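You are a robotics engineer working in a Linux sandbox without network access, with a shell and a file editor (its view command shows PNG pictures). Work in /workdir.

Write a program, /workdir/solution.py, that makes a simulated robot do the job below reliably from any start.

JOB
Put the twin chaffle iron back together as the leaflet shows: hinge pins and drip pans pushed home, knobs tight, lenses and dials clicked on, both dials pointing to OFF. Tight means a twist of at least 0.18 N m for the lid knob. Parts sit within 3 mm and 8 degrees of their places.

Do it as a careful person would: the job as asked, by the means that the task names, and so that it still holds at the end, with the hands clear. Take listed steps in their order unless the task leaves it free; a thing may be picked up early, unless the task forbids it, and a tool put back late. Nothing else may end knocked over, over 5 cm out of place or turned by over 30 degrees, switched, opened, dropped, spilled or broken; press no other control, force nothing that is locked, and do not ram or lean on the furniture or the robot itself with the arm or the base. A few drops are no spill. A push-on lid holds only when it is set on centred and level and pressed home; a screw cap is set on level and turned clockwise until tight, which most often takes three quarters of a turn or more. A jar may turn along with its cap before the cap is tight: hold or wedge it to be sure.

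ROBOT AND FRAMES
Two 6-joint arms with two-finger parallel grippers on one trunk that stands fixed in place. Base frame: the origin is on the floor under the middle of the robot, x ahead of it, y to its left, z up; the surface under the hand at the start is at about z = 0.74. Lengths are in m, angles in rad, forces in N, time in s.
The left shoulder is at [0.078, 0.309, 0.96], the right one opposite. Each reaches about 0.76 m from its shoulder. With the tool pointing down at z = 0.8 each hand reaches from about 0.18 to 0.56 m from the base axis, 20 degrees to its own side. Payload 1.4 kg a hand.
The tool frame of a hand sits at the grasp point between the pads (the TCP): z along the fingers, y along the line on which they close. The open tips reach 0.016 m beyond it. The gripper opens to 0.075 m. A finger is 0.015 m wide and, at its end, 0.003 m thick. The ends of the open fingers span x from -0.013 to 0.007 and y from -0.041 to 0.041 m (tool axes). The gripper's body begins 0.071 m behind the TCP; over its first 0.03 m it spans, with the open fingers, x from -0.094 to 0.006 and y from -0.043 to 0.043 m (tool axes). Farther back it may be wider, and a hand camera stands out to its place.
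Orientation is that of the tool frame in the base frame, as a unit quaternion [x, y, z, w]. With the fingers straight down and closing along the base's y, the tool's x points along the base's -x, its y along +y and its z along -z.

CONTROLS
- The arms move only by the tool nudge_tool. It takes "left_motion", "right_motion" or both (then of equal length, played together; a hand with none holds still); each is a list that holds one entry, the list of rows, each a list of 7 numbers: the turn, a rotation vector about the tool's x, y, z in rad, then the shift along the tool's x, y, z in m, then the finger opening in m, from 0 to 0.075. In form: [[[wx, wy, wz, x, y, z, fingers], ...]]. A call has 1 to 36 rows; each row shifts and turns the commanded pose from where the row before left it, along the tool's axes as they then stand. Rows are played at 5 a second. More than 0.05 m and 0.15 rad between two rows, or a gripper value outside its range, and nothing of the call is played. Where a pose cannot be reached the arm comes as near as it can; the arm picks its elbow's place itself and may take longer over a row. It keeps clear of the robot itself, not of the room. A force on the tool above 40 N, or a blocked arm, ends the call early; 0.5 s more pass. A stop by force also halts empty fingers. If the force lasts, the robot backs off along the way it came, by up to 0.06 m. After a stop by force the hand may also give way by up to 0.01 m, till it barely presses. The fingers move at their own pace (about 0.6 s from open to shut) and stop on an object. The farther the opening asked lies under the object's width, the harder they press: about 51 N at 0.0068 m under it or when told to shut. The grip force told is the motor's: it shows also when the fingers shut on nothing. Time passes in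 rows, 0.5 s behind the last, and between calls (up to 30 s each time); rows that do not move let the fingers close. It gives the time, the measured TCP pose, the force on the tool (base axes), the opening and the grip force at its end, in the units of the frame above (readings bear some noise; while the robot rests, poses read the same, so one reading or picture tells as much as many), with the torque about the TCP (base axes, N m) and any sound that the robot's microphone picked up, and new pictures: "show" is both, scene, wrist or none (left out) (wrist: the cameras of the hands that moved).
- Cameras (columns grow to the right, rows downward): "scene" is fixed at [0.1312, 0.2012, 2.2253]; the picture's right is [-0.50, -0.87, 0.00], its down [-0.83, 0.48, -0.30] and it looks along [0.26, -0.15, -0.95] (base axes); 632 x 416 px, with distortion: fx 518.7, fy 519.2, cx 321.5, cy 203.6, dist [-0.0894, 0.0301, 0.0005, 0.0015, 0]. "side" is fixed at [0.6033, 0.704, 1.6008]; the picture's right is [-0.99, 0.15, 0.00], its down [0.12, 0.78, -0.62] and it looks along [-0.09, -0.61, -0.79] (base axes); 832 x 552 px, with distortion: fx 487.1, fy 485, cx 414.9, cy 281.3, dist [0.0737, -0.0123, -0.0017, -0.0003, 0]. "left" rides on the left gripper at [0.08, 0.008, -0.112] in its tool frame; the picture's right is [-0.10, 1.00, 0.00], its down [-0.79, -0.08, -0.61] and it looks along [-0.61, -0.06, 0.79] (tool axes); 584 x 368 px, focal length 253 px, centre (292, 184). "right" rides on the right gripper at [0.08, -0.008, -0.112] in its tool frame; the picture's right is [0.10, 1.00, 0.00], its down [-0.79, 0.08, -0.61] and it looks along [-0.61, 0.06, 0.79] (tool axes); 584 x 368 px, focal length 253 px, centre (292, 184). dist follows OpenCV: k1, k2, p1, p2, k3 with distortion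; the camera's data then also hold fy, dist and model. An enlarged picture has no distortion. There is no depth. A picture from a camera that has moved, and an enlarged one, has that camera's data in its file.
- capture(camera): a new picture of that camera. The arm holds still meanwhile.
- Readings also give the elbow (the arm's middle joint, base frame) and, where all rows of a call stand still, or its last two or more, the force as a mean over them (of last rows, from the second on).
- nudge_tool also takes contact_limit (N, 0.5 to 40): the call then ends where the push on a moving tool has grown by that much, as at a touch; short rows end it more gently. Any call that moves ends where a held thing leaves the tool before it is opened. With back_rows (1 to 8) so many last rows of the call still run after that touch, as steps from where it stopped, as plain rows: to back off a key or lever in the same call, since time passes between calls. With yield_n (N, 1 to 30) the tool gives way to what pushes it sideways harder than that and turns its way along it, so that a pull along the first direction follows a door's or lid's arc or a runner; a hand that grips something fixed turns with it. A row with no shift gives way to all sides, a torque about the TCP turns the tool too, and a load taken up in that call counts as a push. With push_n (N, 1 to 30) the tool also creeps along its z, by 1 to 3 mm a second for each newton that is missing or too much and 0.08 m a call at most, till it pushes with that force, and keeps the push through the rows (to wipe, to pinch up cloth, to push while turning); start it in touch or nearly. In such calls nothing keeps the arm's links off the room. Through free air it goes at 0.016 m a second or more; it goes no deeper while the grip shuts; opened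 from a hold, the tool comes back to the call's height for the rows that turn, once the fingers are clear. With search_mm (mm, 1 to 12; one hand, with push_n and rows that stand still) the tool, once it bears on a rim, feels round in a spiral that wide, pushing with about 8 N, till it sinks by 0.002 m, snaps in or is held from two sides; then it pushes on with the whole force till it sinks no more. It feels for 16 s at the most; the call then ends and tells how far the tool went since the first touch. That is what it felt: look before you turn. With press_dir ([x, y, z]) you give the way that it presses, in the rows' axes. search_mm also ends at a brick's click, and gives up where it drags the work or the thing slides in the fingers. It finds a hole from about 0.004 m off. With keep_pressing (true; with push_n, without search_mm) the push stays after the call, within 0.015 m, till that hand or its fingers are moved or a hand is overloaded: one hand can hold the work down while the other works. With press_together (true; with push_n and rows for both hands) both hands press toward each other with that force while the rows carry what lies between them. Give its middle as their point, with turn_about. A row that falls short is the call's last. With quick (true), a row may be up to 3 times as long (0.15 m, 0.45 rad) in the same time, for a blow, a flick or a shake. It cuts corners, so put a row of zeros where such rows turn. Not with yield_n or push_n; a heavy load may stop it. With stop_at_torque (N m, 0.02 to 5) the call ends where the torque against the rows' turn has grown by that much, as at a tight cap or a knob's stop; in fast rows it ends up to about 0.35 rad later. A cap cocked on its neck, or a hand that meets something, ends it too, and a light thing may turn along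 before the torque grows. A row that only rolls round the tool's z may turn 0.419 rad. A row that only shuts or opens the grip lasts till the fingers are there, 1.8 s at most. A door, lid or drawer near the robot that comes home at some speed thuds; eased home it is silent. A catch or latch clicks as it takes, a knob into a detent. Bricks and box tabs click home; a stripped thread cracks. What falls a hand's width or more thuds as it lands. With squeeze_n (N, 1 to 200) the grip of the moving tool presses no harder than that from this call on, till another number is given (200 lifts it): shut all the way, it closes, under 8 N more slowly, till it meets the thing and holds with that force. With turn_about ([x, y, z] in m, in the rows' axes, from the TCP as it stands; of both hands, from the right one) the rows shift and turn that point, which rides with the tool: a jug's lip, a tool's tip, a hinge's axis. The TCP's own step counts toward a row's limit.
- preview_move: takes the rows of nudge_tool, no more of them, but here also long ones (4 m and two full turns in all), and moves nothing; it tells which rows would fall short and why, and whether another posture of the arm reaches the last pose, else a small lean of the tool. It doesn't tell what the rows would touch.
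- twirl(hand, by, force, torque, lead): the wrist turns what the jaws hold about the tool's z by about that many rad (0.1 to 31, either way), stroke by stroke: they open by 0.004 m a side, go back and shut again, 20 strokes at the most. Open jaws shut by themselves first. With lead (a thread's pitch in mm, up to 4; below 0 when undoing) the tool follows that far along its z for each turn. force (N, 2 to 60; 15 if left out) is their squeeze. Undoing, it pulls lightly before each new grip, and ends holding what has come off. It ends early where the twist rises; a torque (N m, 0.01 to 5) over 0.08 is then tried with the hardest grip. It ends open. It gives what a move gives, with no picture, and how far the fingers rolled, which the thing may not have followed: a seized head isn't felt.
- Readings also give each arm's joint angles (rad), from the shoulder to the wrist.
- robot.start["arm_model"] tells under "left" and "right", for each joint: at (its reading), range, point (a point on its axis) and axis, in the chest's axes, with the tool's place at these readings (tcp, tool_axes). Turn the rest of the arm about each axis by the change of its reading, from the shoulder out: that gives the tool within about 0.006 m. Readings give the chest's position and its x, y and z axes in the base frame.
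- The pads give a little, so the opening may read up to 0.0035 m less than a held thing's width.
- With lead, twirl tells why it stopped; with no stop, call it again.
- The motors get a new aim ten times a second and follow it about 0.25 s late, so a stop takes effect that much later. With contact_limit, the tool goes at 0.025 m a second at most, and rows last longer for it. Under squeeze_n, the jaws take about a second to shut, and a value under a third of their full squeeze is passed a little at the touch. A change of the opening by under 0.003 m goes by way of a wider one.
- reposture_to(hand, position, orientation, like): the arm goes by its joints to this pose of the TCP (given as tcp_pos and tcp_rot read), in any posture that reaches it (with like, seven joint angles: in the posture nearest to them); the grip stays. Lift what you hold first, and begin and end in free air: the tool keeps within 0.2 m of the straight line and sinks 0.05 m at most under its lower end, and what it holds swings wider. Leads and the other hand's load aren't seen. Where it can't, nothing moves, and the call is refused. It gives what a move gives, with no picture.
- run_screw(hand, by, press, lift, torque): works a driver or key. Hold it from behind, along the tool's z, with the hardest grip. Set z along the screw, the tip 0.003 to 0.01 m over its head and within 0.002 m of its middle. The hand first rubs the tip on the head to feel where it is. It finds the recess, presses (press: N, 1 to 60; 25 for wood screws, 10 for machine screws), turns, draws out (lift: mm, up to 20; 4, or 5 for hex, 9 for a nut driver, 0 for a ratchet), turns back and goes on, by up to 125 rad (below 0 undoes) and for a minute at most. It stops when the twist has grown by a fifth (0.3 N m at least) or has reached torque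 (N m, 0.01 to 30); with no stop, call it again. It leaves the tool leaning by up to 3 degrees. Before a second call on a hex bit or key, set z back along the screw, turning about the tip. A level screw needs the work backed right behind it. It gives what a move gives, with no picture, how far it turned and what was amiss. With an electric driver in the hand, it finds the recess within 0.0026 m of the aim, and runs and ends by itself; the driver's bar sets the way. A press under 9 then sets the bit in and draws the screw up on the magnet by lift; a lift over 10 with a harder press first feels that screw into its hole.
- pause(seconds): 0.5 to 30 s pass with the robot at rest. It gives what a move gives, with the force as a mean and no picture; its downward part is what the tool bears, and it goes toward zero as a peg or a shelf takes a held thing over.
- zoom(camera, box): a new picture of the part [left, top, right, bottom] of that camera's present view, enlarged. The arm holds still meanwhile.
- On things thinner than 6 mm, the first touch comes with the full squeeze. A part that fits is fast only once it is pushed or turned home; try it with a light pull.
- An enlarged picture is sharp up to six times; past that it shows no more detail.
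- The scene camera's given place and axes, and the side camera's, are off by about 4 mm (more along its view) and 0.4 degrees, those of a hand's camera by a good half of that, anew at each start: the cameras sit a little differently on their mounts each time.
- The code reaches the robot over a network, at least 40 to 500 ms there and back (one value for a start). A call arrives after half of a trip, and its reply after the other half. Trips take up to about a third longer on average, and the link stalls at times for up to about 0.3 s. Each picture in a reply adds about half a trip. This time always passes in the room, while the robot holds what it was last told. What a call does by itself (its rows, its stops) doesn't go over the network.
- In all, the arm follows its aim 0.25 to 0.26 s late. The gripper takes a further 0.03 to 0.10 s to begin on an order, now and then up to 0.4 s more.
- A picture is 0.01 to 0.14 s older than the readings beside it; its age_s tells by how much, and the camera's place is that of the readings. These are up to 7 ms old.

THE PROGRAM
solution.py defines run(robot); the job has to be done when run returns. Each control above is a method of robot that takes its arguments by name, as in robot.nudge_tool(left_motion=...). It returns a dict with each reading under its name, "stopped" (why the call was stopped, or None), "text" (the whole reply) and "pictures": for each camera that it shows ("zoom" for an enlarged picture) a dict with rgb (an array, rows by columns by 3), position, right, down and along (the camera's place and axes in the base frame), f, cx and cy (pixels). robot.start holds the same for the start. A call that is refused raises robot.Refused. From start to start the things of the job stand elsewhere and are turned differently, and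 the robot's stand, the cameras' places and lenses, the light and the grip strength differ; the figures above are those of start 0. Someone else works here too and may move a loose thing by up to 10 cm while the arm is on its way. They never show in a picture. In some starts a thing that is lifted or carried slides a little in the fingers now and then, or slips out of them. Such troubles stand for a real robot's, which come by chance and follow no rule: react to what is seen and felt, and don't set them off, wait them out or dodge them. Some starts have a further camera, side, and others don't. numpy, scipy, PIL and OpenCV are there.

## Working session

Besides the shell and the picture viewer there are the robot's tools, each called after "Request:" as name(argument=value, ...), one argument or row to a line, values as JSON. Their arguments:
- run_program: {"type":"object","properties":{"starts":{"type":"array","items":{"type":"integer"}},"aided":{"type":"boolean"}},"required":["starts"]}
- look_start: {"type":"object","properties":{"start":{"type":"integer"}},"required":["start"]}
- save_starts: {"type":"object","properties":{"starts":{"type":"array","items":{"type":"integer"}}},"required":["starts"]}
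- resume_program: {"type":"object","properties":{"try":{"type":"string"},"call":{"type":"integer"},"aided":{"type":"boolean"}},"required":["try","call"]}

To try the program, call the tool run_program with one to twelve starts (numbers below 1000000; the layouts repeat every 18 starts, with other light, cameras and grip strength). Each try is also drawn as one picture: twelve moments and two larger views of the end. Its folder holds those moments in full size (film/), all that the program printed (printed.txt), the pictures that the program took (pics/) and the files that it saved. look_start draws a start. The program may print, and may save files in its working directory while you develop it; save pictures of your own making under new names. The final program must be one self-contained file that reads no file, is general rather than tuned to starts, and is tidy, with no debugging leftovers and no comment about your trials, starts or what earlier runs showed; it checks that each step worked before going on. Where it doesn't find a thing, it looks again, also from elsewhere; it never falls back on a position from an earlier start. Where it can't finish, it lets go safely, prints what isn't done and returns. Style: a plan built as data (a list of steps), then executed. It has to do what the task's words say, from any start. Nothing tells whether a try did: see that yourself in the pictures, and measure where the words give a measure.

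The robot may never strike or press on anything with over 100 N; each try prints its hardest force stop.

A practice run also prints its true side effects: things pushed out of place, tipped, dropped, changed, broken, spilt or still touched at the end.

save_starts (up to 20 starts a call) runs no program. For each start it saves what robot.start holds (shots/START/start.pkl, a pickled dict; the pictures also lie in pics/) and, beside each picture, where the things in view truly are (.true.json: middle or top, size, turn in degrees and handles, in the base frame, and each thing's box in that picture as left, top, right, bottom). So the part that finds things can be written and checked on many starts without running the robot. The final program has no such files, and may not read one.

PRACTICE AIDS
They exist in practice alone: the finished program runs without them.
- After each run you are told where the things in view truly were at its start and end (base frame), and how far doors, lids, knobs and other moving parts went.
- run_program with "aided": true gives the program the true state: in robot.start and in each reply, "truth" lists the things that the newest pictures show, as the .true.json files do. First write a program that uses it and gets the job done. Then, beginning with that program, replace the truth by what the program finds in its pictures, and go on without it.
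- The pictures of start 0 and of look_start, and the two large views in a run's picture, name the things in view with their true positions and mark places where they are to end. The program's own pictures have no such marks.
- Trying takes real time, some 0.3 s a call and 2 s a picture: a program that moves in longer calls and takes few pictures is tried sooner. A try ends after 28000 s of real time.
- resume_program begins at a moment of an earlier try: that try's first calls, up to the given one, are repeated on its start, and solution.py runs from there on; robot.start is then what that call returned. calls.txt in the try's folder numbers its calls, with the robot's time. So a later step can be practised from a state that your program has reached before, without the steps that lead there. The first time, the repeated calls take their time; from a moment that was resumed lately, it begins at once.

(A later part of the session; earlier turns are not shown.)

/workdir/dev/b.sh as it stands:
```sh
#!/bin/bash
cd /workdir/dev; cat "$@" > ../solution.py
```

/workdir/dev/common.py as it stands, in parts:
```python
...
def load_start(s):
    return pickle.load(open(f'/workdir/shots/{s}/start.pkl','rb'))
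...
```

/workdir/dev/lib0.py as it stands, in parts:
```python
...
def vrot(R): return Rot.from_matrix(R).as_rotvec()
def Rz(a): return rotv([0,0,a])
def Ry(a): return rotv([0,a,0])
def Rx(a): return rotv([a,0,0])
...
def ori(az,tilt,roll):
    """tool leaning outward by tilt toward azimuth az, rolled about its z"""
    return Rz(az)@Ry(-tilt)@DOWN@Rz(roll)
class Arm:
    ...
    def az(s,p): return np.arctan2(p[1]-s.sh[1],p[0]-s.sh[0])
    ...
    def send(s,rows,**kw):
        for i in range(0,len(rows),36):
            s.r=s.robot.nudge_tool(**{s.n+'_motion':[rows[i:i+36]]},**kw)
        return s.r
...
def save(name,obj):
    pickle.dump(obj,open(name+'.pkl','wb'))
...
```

```bash
cd /workdir; cat $(ls -d runs/* | tail -1)/printed.txt | cut -c1-700
```

```text
/workdir/runs/003_start0 True 2
zero left t 0.9 p [0.2848 0.4335 1.014 ] err mm [0.1 0.  0. ] deg [0. 0. 0.] F [0.3, -0.6, -0.4] M [0.02, 0.03, -0.02] w 0.0747 0.1 
zero left t 1.8 p [0.2848 0.4335 1.014 ] err mm [0.1 0.  0. ] deg [0. 0. 0.] F [0.1, -1.2, -0.2] M [-0.01, -0.02, 0.0] w 0.0747 0.0 
zero left t 2.7 p [0.2848 0.4335 1.014 ] err mm [0.1 0.  0. ] deg [0. 0. 0.] F [0.6, -0.4, 0.2] M [0.03, -0.01, -0.02] w 0.0747 0.1 
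time: 2.7
left_tcp_pos: [0.2848, 0.4335, 1.014]
left_tcp_rot: [-0.002, 1.0, 0.008, 0.0]
left_wrist_force: [0.6, -0.4, 0.2]
left_mean force: [0.03, 0.17, 0.04]
left_moment: [0.03, -0.01, -0.02]
left_width: 0.0747
left_gripper_force: 0.1
left_joint angles: [-0.454, 0.106, 0.0, 1.578, 1.45, 1.585, -0.45]
left_elbow: [0.1072, 0.3209, 1.2235]
right_tcp_pos: [0.3179, -0.2336, 0.995]
right_tcp_rot: [0.0, 1.0, 0.003, 0.003]
right_wrist_force: [0.5, 0.6, -0.6]
right_mean force: [0.22, -0.25, -0.08]
right_moment: [0.0, -0.02, -0.03]
right_width: 0.0751
right_gripper_force: 0.0
right_joint angles: [0.213, 0.134, 0.0, 1.62, 1.379, 1.566, 0.213]
right_elbow: [0.1125, -0.2873, 1.2219]
left joints allow a turn about the tool's z of: [1.571, -2.618]
chest position: [0.0001, -0.0, 0.9602]
chest axes: [[1.0, 0.0, 0.0], [0.0, 1.0, 0.0], [0.0, 0.0, 1.0]]
['stopped', 'text', 'time', 'left_tcp_pos', 'left_tcp_rot', 'left_wrist_force', 'left_mean force', 'left_moment', 'left_width', 'left_gripper_force', 'left_joint angles', 'left_elbow', 'right_tcp_pos', 'right_tcp_rot', 'right_wrist_force', 'right_mean force', 'right_moment', 'right_width', 'right_gripper_force', 'right_joint angles', 'right_elbow', "left joints allow a turn about the tool's z of", 'chest position', 'chest axes', 'pictures']
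wall 1.9396655559539795
go left t 5.0 p [0.3969 0.2508 0.9219] err mm [-3.1  0.8  1.9] deg [ 0.11  0.34 -0.11] F [-4.6, 0.4, -2.0] M [-0.03, -0.04, -0.02] w 0.0747 0.0 
zero left t 5.9 p [0.3975 0.25   0.9223] err mm [-2.5  0.   2.3] deg [ 0.11  0.23 -0.11] F [-2.6, 0.7, 0.1] M [-0.02, 0.04, -0.02] w 0.0747 0.1 
zero left t 6.8 p [0.3976 0.2499 0.9223] err mm [-2.4 -0.1  2.3] deg [ 0.11  0.23 -0.11] F [-2.5, 1.0, -0.7] M [-0.01, 0.02, 0.0] w 0.0747 0.0 
step01 left t 7.7 p [0.3991 0.2501 0.9217] err mm [-1.9  0.1  1.7] deg [ 0.11  0.23 -0.11] F [-2.8, 0.1, -1.1] M [-0.02, 0.01, -0.01] w 0.0747 0.0 
step01 left t 8.6 p [0.3991 0.2501 0.9217] err mm [-2.9  0.1  1.7] deg [ 0.11  0.23 -0.11] F [-3.5, -0.4, 0.0] M [-0.03, 0.01, -0.03] w 0.0747 0.0 
step01 left t 9.6 p [0.4017 0.2505 0.9221] err mm [-1.3  0.5  2.1] deg [ 0.   -0.11  0.  ] F [-0.5, -0.5, -0.2] M [0.01, 0.02, 0.03] w 0.0747 0.0 
step01 left t 10.5 p [0.4017 0.2502 0.922 ] err mm [-2.3  0.2  2. ] deg [ 0.   -0.11 -0.11] F [-2.3, -0.1, -0.6] M [-0.01, 0.0, -0.02] w 0.0747 0.0 
step01 left t 11.4 p [0.4025 0.2498 0.9217] err mm [-2.5 -0.2  1.7] deg [ 0.   -0.11 -0.11] F [-2.0, -0.1, -1.2] M [0.02, -0.03, -0.01] w 0.0747 0.0 
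step01 left t 12.3 p [0.4047 0.25   0.9219] err mm [-1.3  0.   1.9] deg [ 0.   -0.34  0.  ] F [-2.6, 1.5, -0.4] M [-0.03, 0.01, 0.01] w 0.0747 0.1 
step0-1 left t 13.3 p [0.4049 0.2498 0.922 ] err mm [-0.1 -0.2  2. ] deg [ 0.   -0.46  0.  ] F [-0.3, 0.0, 1.0] M [-0.01, -0.04, 0.01] w 0.0747 0.1 
step0-1 left t 14.2 p [0.4048 0.2498 0.922 ] err mm [ 0.8 -0.2  2. ] deg [ 0.   -0.46  0.  ] F [-0.9, 0.7, -0.4] M [0.02, 0.0, -0.02] w 0.0747 0.1 
step0-1 left t 15.1 p [0.4047 0.2494 0.9222] err mm [ 1.7 -0.6  2.2] deg [ 0.   -0.46 -0.11] F [1.5, -0.5, 1.0] M [-0.03, 0.02, 0.0] w 0.0747 0.1 
step0-1 left t 16.0 p [0.4038 0.2496 0.9215] err mm [ 1.8 -0.4  1.5] deg [ 0.   -0.23 -0.11] F [1.6, -0.1, 1.0] M [-0.02, 0.03, 0.0] w 0.0747 0.0 
step0-1 left t 16.9 p [0.4017 0.2498 0.9199] err mm [ 0.7 -0.2 -0.1] deg [ 0.    0.23 -0.11] F [2.0, -0.6, 0.4] M [-0.01, 0.04, -0.01] w 0.0747 0.1 
step0-1 left t 17.7 p [0.4    0.2497 0.9182] err mm [ 0.  -0.3 -1.8] deg [ 0.11  0.46 -0.11] F [2.5, 0.5, 0.7] M [-0.01, 0.06, -0.01] w 0.0747 0.0 
step11 left t 18.6 p [0.4    0.2501 0.9183] err mm [ 0.  -0.9 -1.7] deg [ 0.11  0.46 -0.11] F [2.3, -0.6, 0.1] M [-0.01, 0.04, -0.02] w 0.0747 0.1 
step11 left t 19.5 p [0.4001 0.251  0.9181] err mm [ 0.1 -1.  -1.9] deg [0.11 0.57 0.  ] F [1.8, -0.6, 1.1] M [0.0, 0.03, 0.01] w 0.0747 0.1 
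step11 left t 20.4 p [0.4    0.2517 0.9179] err mm [ 0.  -1.3 -2.1] deg [0.11 0.57 0.  ] F [3.3, -1.4, 0.6] M [-0.01, -0.03, 0.01] w 0.0747 0.0 
step11 left t 21.4 p [0.3994 0.2523 0.9176] err mm [-0.6 -1.7 -2.4] deg [0.11 0.69 0.  ] F [2.9, -1.4, 0.7] M [0.01, 0.02, 0.01] w 0.0747 0.2 
step11 left t 22.2 p [0.3995 0.2534 0.9175] err mm [-0.5 -1.6 -2.5] deg [0.11 0.69 0.  ] F [1.6, -0.3, -0.2] M [-0.03, 0.0, 0.02] w 0.0747 0.0 
step11 left t 23.1 p [0.3995 0.2544 0.9175] err mm [-0.5 -1.6 -2.5] deg [0.11 0.69 0.  ] F [0.7, -0.4, -0.2] M [0.01, 0.02, 0.04] w 0.0747 0.0 
step1-1 left t 24.0 p [0.3995 0.2542 0.9175] err mm [-0.5 -0.8 -2.5] deg [0.11 0.69 0.  ] F [3.1, -0.7, 0.0] M [0.01, 0.0, 0.03] w 0.0747 0.0 
step1-1 left t 24.9 p [0.3994 0.2535 0.9173] err mm [-0.6 -0.5 -2.7] deg [ 0.11  0.69 -0.11] F [1.6, 0.4, -0.3] M [-0.02, -0.01, 0.0] w 0.0747 0.0 
step1-1 left t 25.8 p [0.3994 0.2531 0.9174] err mm [-0.6  0.1 -2.6] deg [ 0.11  0.69 -0.11] F [1.9, -0.2, 0.3] M [0.0, 0.03, -0.01] w 0.0747 0.0 
step1-1 left t 26.7 p [0.3997 0.2527 0.9176] err mm [-0.3  0.7 -2.4] deg [ 0.11  0.69 -0.23] F [2.9, -0.6, -0.1] M [0.01, 0.03, 0.01] w 0.0747 0.1 
step1-1 left t 27.6 p [0.3996 0.2526 0.9176] err mm [-0.4  1.6 -2.4] deg [ 0.11  0.69 -0.23] F [2.1, 0.3, -0.5] M [-0.03, 0.03, -0.07] w 0.0747 0.2 
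step1-1 left t 28.5 p [0.3993 0.2512 0.9176] err mm [-0.7  1.2 -2.4] deg [ 0.11  0.69 -0.23] F [1.3, 0.2, -1.0] M [-0.01, 0.03, -0.02] w 0.0747 0.1 
step21 left t 29.4 p [0.3992 0.2512 0.9176] err mm [-0.8  1.2 -3.4] deg [ 0.11  0.69 -0.23] F [1.8, 0.4, 0.0] M [0.01, 0.01, 0.0] w 0.0747 0.0 
step21 left t 30.3 p [0.3992 0.2511 0.9178] err mm [-0.8  1.1 -4.2] deg [ 0.11  0.69 -0.23] F [2.1, -0.1, 0.1] M [-0.01, 0.02, -0.03] w 0.0747 0.1 
step21 left t 31.2 p [0.399  0.2511 0.9179] err mm [-1.   1.1 -5.1] deg [ 0.11  0.69 -0.23] F [0.5, -0.2, -0.6] M [0.0, -0.02, 0.03] w 0.0747 0.1 
step21 left t 32.1 p [0.3983 0.2509 0.9181] err mm [-1.7  0.9 -5.9] deg [ 0.11  0.92 -0.23] F [0.9, -1.5, -1.1] M [-0.02, -0.03, 0.01] w 0.0747 0.0 
step21 left t 33.0 p [0.3983 0.2509 0.9189] err mm [-1.7  0.9 -6.1] deg [ 0.11  0.92 -0.23] F [0.5, 0.1, -0.9] M [0.03, -0.04, 0.01] w 0.0747 0.1 
step21 left t 33.9 p [0.3982 0.251  0.9193] err mm [-1.8  1.  -6.7] deg [ 0.11  0.92 -0.23] F [-0.2, 0.4, -0.8] M [-0.01, -0.04, -0.03] w 0.0747 0.1 
step2-1 left t 34.8 p [0.3984 0.2509 0.9193] err mm [-1.6  0.9 -5.7] deg [ 0.11  0.92 -0.23] F [0.5, 0.1, -1.1] M [-0.03, 0.03, -0.02] w 0.0747 0.0 
step2-1 left t 35.7 p [0.3985 0.2509 0.9193] err mm [-1.5  0.9 -4.7] deg [ 0.11  0.8  -0.23] F [0.7, -0.2, -0.1] M [-0.01, -0.02, -0.01] w 0.0747 0.1 
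step2-1 left t 36.6 p [0.3986 0.2508 0.9193] err mm [-1.4  0.8 -3.7] deg [ 0.11  0.8  -0.23] F [1.3, -0.7, -0.6] M [0.02, 0.04, -0.03] w 0.0747 0.1 
step2-1 left t 37.6 p [0.3987 0.2508 0.9192] err mm [-1.3  0.8 -2.8] deg [ 0.11  0.8  -0.23] F [1.6, 0.1, -0.8] M [0.0, 0.03, -0.02] w 0.0747 0.1 
step2-1 left t 38.5 p [0.3989 0.2506 0.9191] err mm [-1.1  0.6 -1.9] deg [ 0.11  0.69 -0.23] F [1.4, 0.2, 0.2] M [-0.03, 0.0, -0.02] w 0.0747 0.1 
step2-1 left t 39.4 p [0.3994 0.2507 0.9187] err mm [-0.6  0.7 -1.3] deg [ 0.11  0.57 -0.23] F [2.4, -0.5, 0.5] M [0.03, 0.07, -0.02] w 0.0747 0.0 
wall 28.98876690864563
taken
['stopped', 'text', 'taken', 'pictures']
wall 30.096446990966797
{'stopped': None, 'text': 'left hand would fall short: row 1 (row 1: joint 4 at its end (1 is at the shoulder); short by 0.202 m and 0.0 rad; no clear posture reaches the last pose from here)', 'left hand would fall short': 'row 1 (row 1: joint 4 at its end (1 is at the shoulder); short by 0.202 m and 0.0 rad; no clear posture reaches the last pose from here)', 'pictures': {}}
```

```bash
cd /workdir/runs/002_start0; python3 -c "
from PIL import Image
ims=[Image.open(f'{c}.png') for c in ['lid_side','small_side','pan_side']]
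W,H=ims[0].size
o=Image.new('RGB',(2*W,2*H))
for i,m in enumerate(ims): o.paste(m,((i%2)*W,(i//2)*H))
o.paste(Image.open('../003_start0/a.png'),(W,H))
o.save('/tmp/a.png')
"
```

```text
(no output)
```

View /tmp/a.png

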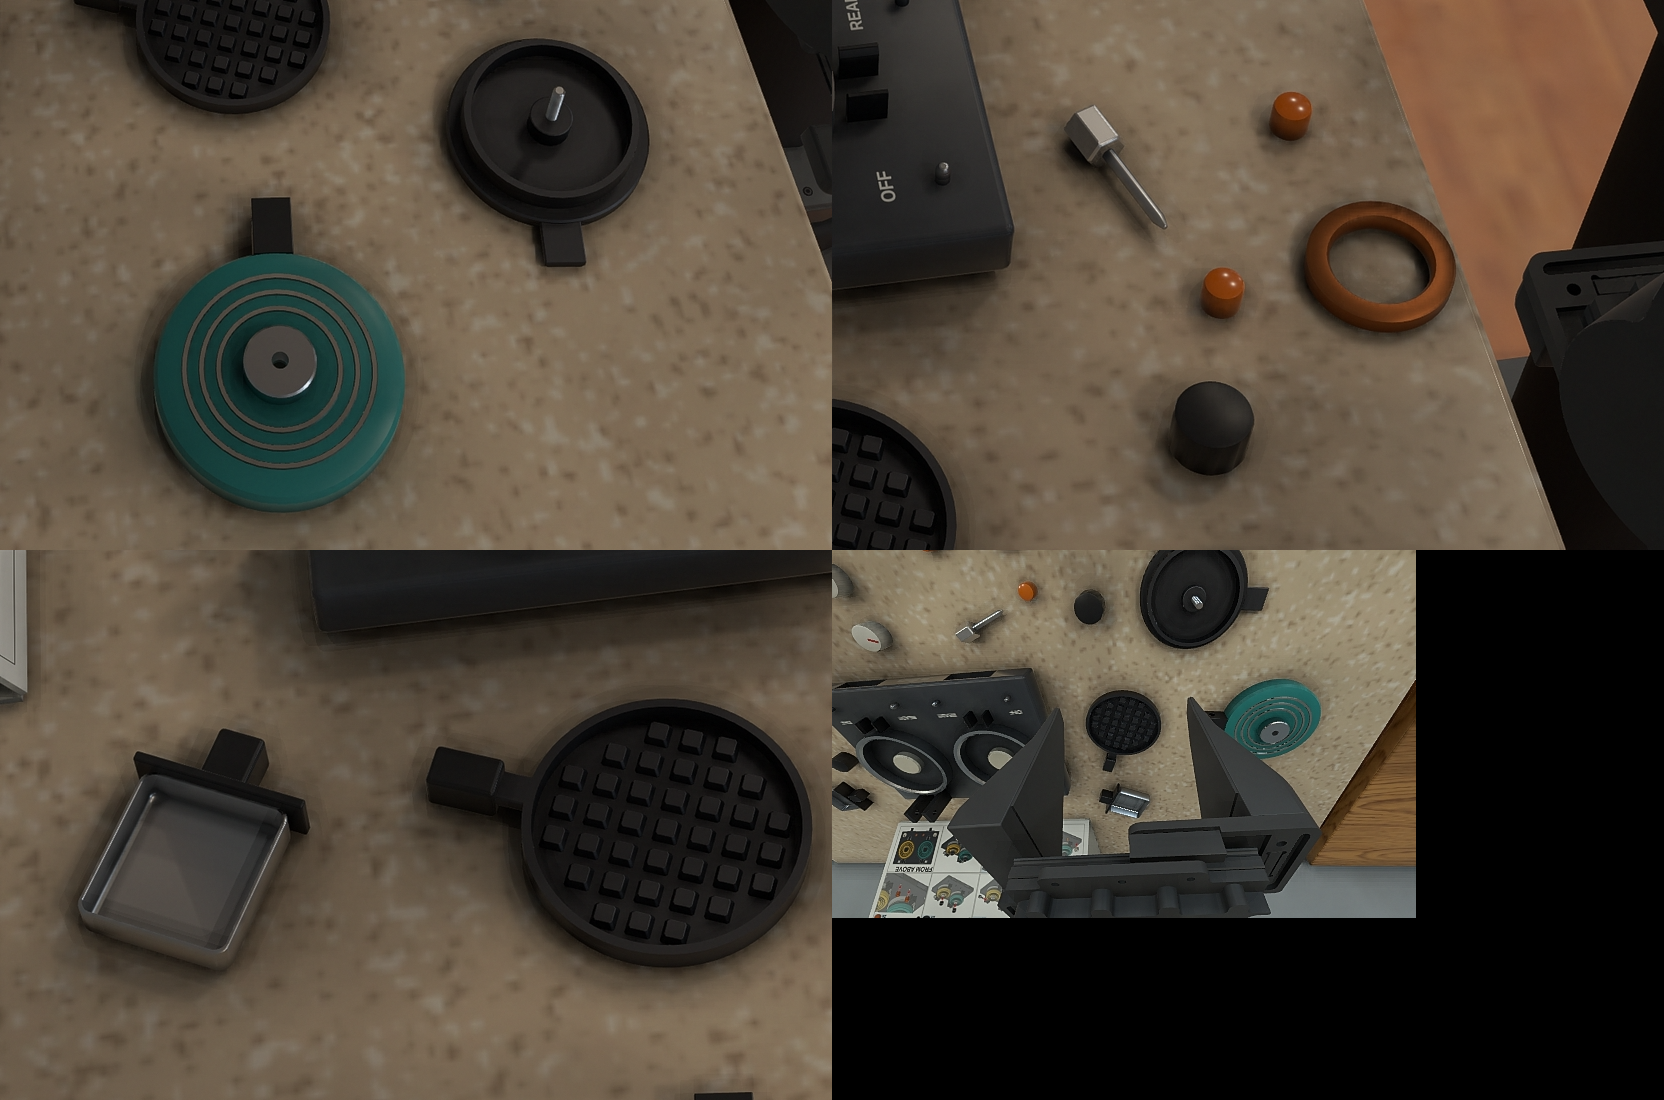

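```bash
cd /workdir/dev; cat >> lib0.py <<'EOF'
QLO=np.array([-2.583,-1.535,0.035,-1.535,0.035,-2.059]); QHI=np.array([3.019,2.059,3.054,1.535,3.106,2.059])
L1,L2,BEND=0.264,np.hypot(0.245,0.06),np.arctan2(0.06,0.245)
def fk(side,q):
    sg=1 if side=='left' else -1
    A=Rz(-sg*q[0]); p=np.array([0.06,0.3*sg,0.96])+A@[0.02,0,0]
    A=A@Ry(q[1]); p=p+A@[0,0,0.264]
    A=A@Ry(q[2]); p=p+A@[-0.06,0,0.245]
    A=A@Ry(q[3]); p=p+A@[0,0,0.074]
    A=A@Rx(-sg*(q[4]-np.pi/2))@Rz(-sg*q[5])
    return p+A@[0.044,0,0.1663],A
def ik(side,p,R):
    sg=1 if side=='left' else -1
    w=np.asarray(p)-R@[0.044,0,0.1663]-[0.06,0.3*sg,0.96]
    a=np.arctan2(w[1],w[0]); M=Rz(-a)@R
    pitch,yaw,roll=Rot.from_matrix(M).as_euler('YXZ')
    if pitch<0: pitch+=2*np.pi
    r=np.hypot(w[0],w[1])-0.02-0.074*np.sin(pitch); h=w[2]-0.074*np.cos(pitch)
    c=(r*r+h*h-L1*L1-L2*L2)/(2*L1*L2)
    if abs(c)>1: return None
    e=np.arccos(c); q1=np.arctan2(r,h)-np.arctan2(L2*np.sin(e),L1+L2*np.cos(e))
    q=np.array([-sg*a,q1,e+BEND,pitch-q1-e-BEND,np.pi/2-sg*yaw,-sg*roll])
    return q
def okq(q,m=0.03): return q is not None and np.all(q>QLO+m) and np.all(q<QHI-m)
def joints(r,n): return np.array(r[n+'_joint angles'])[[0,1,3,4,5,6]]
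def jgo(A,p,R,w=None,speed=0.04,hold=0,**kw):
    q0=ik(A.n,A.cp,A.cR); q1=ik(A.n,p,R)
    assert q1 is not None,('unreachable',p)
    P=[fk(A.n,q0+(q1-q0)*t) for t in np.linspace(0,1,21)]
    d=sum(np.linalg.norm(a[0]-b[0]) for a,b in zip(P,P[1:])); an=sum(np.linalg.norm(vrot(a[1].T@b[1])) for a,b in zip(P,P[1:]))
    n=int(max(1,np.ceil(d/speed),np.ceil(an/0.12)))
    rows=[]
    for i in range(1,n+1):
        a,b=fk(A.n,q0+(q1-q0)*i/n); rows+=A.rows(a,b,w,step=0.049,astep=0.149)
    rows+=[[0,0,0,0,0,0,A.w]]*hold
    return A.send(rows,**kw)
def project(p,P):
    P=np.asarray(P,float)-np.asarray(p['position'])
    x=P@np.asarray(p['right']); y=P@np.asarray(p['down']); z=P@np.asarray(p['along'])
    x=x/z;y=y/z
    if 'dist' in p:
        k1,k2,p1,p2,k3=p['dist']; r2=x*x+y*y
        g=1+k1*r2+k2*r2*r2+k3*r2**3
        x,y=x*g+2*p1*x*y+p2*(r2+2*x*x), y*g+p1*(r2+2*y*y)+2*p2*x*y
    return np.stack([p['f']*x+p['cx'],p.get('fy',p['f'])*y+p['cy']],-1)
def zoomat(robot,cam,pic,P,k):
    u,v=project(pic,P); H,W=pic['rgb'].shape[:2]
    w,h=W/k/2,H/k/2
    u=np.clip(u,w,W-w); v=np.clip(v,h,H-h)
    return robot.zoom(camera=cam,box=[int(round(x)) for x in (u-w,v-h,u+w,v+h)])
EOF
cat > t.py <<'EOF'
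from lib0 import *
import common, kin
d=common.load_start(0)
rng=np.random.default_rng(0)
for h in ('left','right'):
    k=kin.Kin(d['arm_model'][h],np.array(d['chest position']))
    for i in range(3):
        q=k.q0+rng.normal(size=6)*0.4
        p,R=k.fk(q); p2,R2=fk(h,q)
        print(p-p2,vrot(R.T@R2),ik(h,p2,R2)-q)
EOF
python3 t.py
```

```text
[0.0001 0.     0.0002] [-0.     -0.0001  0.0001] [ 0. -0.  0.  0. -0.  0.]
[0.0001 0.0001 0.0002] [-0.     -0.0001  0.0001] [-0. -0.  0.  0.  0. -0.]
[0.0001 0.     0.0002] [ 0.     -0.0001  0.0001] [ 0. -0. -0.  0.  0. -0.]
[0.0001 0.     0.0001] [-0.0001 -0.     -0.    ] [-0. -0.  0. -0.  0. -0.]
[0.0001 0.     0.0002] [-0.0001 -0.     -0.    ] [-0. -0.  0. -0.  0.  0.]
[0.0002 0.     0.0002] [-0.0001 -0.     -0.    ] [-0. -0.  0. -0.  0.  0.]
```

```bash
cd /workdir/dev; cat >> lib0.py <<'EOF'
def park(A):
    sg=1 if A.n=='left' else -1
    a=sg*1.3; p=np.array([0.06+0.22*np.cos(a),0.3*sg+0.22*np.sin(a),1.0])
    return jgo(A,p,ori(a,0,0))
BODY=np.array([[0.08,0,-0.112],[0.08,0.02,-0.112],[0.08,-0.02,-0.112],[-0.094,0.045,-0.071],[-0.094,-0.045,-0.071],[0.006,0.045,-0.071],[0.006,-0.045,-0.071],[0,0.04,0.016],[0,-0.04,0.016]])
def low(p,R): return (p+BODY@R.T)[:,2].min()
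EOF
cat > e2.py <<'EOF'
def run(robot):
    t0=time.time()
    L=Arm(robot,'left'); Rr=Arm(robot,'right')
    park(L); park(Rr)
    sc=robot.capture(camera='scene')['pictures']['scene']; sd=robot.start['pictures']['side']
    D={'scene':sc,'mosaic':[],'poses':[],'side':[],'szoom':[],'truth':robot.start.get('truth')}
    for x in (0.35,0.65):
        for y in (-0.45,-0.15,0.15,0.45):
            D['mosaic'].append(zoomat(robot,'scene',sc,[x,y,0.74],3)['pictures']['zoom'])
    for t in robot.start['truth']:
        if 'base' in t['name']:
            for dx in (-0.06,0.06):
                for dy in (-0.08,0.08):
                    c=np.array(t['centre'])+[dx,dy,0]
                    D['side'].append(zoomat(robot,'side',sd,c,6)['pictures']['zoom'])
                    D['szoom'].append(zoomat(robot,'scene',sc,c,6)['pictures']['zoom'])
        else: D['side'].append(zoomat(robot,'side',sd,t['centre'],6)['pictures']['zoom'])
    rng=np.random.default_rng(1)
    for A in (L,Rr):
        sg=1 if A.n=='left' else -1
        poses=[]
        while len(poses)<24:
            p=np.array([rng.uniform(0.28,0.66),sg*rng.uniform(-0.12,0.45),rng.uniform(0.85,0.93)])
            R=ori(A.az(p)+rng.normal()*0.3,rng.uniform(-0.1,0.8),rng.uniform(-1.9,1.9))
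            if okq(ik(A.n,p,R),0.1) and low(p,R)>0.86 and ik(A.n,p,R)[2]>0.45: poses.append((p,R))
        for p,R in poses:
            jgo(A,A.cp+[0,0,0.0],A.cR) if 0 else None
            r=jgo(A,p,R,hold=2,show='wrist')
            D['poses'].append((A.n,p,R,r))
            if r['stopped']: print(r['stopped'])
        park(A)
    save('D',D); print('wall',time.time()-t0)
EOF
./b.sh lib0.py e2.py
```

```text
(no output)
```

Request:
run_program(
  starts=[0,4],
  aided=true,
)

```text
start 0: the program ran to its end; ended at 218 s after 84 calls; force stops 0; side effects: none; picture: runs/004_start0/film.png
truly, at the start (base frame, m): twin chaffle iron base middle [0.534, -0.02, 0.781], turned -90.0 degrees; heating ring middle [0.285, 0.144, 0.744], turned 142.0 degrees; lower waffle plate middle [0.539, 0.222, 0.748], turned 67.0 degrees; upper waffle plate middle [0.372, 0.323, 0.764], turned -7.0 degrees; teal iron lid middle [0.528, 0.407, 0.755], turned 173.0 degrees; hinge pin middle [0.375, 0.088, 0.748], turned 110.0 degrees; drip pan middle [0.688, 0.21, 0.75], turned -26.0 degrees; heating ring middle [0.312, -0.166, 0.744], turned 93.0 degrees; lower waffle plate middle [0.438, -0.28, 0.748], turned -4.0 degrees; upper waffle plate middle [0.348, -0.453, 0.764], turned 109.0 degrees; yellow iron lid middle [0.521, -0.482, 0.755], turned -10.0 degrees; hinge pin middle [0.683, 0.015, 0.748], turned 127.0 degrees; drip pan middle [0.658, -0.325, 0.75], turned -169.0 degrees; lid knob middle [0.37, 0.21, 0.75], turned 142.0 degrees; heat dial middle [0.321, -0.052, 0.749], turned -154.0 degrees; lamp lens middle [0.35, 0.15, 0.747], turned -93.0 degrees
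truly, at the end (base frame, m): twin chaffle iron base middle [0.534, -0.02, 0.781], turned -90.0 degrees; heating ring middle [0.285, 0.144, 0.744], turned 142.0 degrees; lower waffle plate middle [0.539, 0.222, 0.748], turned 67.0 degrees; upper waffle plate middle [0.372, 0.323, 0.764], turned -7.0 degrees; teal iron lid middle [0.528, 0.407, 0.755], turned 173.0 degrees; hinge pin middle [0.375, 0.088, 0.748], turned 110.0 degrees; drip pan middle [0.688, 0.21, 0.75], turned -26.0 degrees; heating ring middle [0.312, -0.166, 0.744], turned 93.0 degrees; lower waffle plate middle [0.438, -0.28, 0.748], turned -4.0 degrees; upper waffle plate middle [0.348, -0.453, 0.764], turned 109.0 degrees; yellow iron lid middle [0.521, -0.482, 0.755], turned -10.0 degrees; hinge pin middle [0.683, 0.015, 0.748], turned 127.0 degrees; drip pan middle [0.658, -0.325, 0.75], turned -169.0 degrees; lid knob middle [0.37, 0.21, 0.75], turned 142.0 degrees; heat dial middle [0.321, -0.052, 0.749], turned -154.0 degrees; lamp lens middle [0.35, 0.15, 0.747], turned -93.0 degrees
wall 190.2181305885315

start 4: the program ran to its end; ended at 206 s after 84 calls; force stops 0; side effects: none; picture: runs/004_start4/film.png
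truly, at the start (base frame, m): twin chaffle iron base middle [0.579, -0.065, 0.781], turned 177.0 degrees; heating ring middle [0.488, 0.098, 0.744], turned -174.0 degrees; lower waffle plate middle [0.488, 0.21, 0.748], turned -91.0 degrees; upper waffle plate middle [0.396, 0.437, 0.764], turned 91.0 degrees; teal iron lid middle [0.566, 0.389, 0.755], turned 109.0 degrees; hinge pin middle [0.694, 0.333, 0.748], turned 126.0 degrees; drip pan middle [0.657, 0.171, 0.75], turned -174.0 degrees; heating ring middle [0.371, -0.093, 0.744], turned 94.0 degrees; lower waffle plate middle [0.487, -0.272, 0.748], turned -82.0 degrees; upper waffle plate middle [0.383, -0.437, 0.764], turned -6.0 degrees; yellow iron lid middle [0.598, -0.476, 0.755], turned 175.0 degrees; hinge pin middle [0.524, -0.366, 0.748], turned 7.0 degrees; drip pan middle [0.651, -0.277, 0.75], turned -154.0 degrees; lid knob middle [0.364, -0.161, 0.75], turned 119.0 degrees; heat dial middle [0.325, 0.168, 0.749], turned -5.0 degrees; lamp lens middle [0.293, -0.011, 0.747], turned -118.0 degrees
truly, at the end (base frame, m): twin chaffle iron base middle [0.579, -0.065, 0.781], turned 177.0 degrees; heating ring middle [0.488, 0.098, 0.744], turned -174.0 degrees; lower waffle plate middle [0.488, 0.21, 0.748], turned -91.0 degrees; upper waffle plate middle [0.396, 0.437, 0.764], turned 91.0 degrees; teal iron lid middle [0.566, 0.389, 0.755], turned 109.0 degrees; hinge pin middle [0.694, 0.333, 0.748], turned 126.0 degrees; drip pan middle [0.657, 0.171, 0.75], turned -174.0 degrees; heating ring middle [0.371, -0.093, 0.744], turned 94.0 degrees; lower waffle plate middle [0.487, -0.272, 0.748], turned -82.0 degrees; upper waffle plate middle [0.383, -0.437, 0.764], turned -6.0 degrees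; yellow iron lid middle [0.598, -0.476, 0.755], turned 175.0 degrees; hinge pin middle [0.524, -0.366, 0.748], turned 7.0 degrees; drip pan middle [0.651, -0.277, 0.75], turned -154.0 degrees; lid knob middle [0.364, -0.161, 0.75], turned 119.0 degrees; heat dial middle [0.325, 0.168, 0.749], turned -5.0 degrees; lamp lens middle [0.293, -0.011, 0.747], turned -118.0 degrees
wall 180.19626641273499
```

```bash
ls /workdir/runs; df -h /workdir | tail -1; ps aux --sort=-%cpu | head -5
```

```text
002_start0
003_start0
004_start0
004_start4
/dev/vda        252G  1.7G   80G   3% /
USER       PID %CPU %MEM    VSZ   RSS TTY      STAT START   TIME COMMAND
root         1  0.6  0.3  67984 13340 ?        S<Ll 16:25   0:06 /process_api --firecracker-init --addr 0.0.0.0:2024 --max-ws-buffer-size 32768 --block-local-connections --log-vsock-port 5002 --control-vsock-port 5001 --listen-vsock-port 2024 --tcp-readiness-only --auth-required
root       412  0.3  0.0      0     0 ?        I    16:25   0:03 [kdamond.0]
root        11  0.0  0.0      0     0 ?        I    16:25   0:00 [kworker/0:1-events]
```

```bash
cd /workdir/dev; cat >> common.py <<'EOF'
def sheet(ims,cols,path,scale=1.0,gamma=1.0):
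    ims=[cv2.resize(i,None,fx=scale,fy=scale,interpolation=cv2.INTER_AREA) if scale!=1 else i for i in ims]
    H=max(i.shape[0] for i in ims); W=max(i.shape[1] for i in ims)
    rows=(len(ims)+cols-1)//cols
    o=np.zeros((rows*H,cols*W,3),np.uint8)
    for k,i in enumerate(ims):
        if i.ndim==2: i=np.dstack([i]*3)
        o[k//cols*H:k//cols*H+i.shape[0],k%cols*W:k%cols*W+i.shape[1]]=i
    if gamma!=1: o=(255*(o/255.)**gamma).astype(np.uint8)
    Image.fromarray(o).save(path)
EOF
python3 -c "
from common import *
D=pickle.load(open('../runs/004_start0/D.pkl','rb'))
ims=[r['pictures'][n]['rgb'] for n,p,R,r in D['poses']]
sheet(ims[:6]+ims[24:30],3,'/tmp/a.png',1.0)
"
```

```text
(no output)
```

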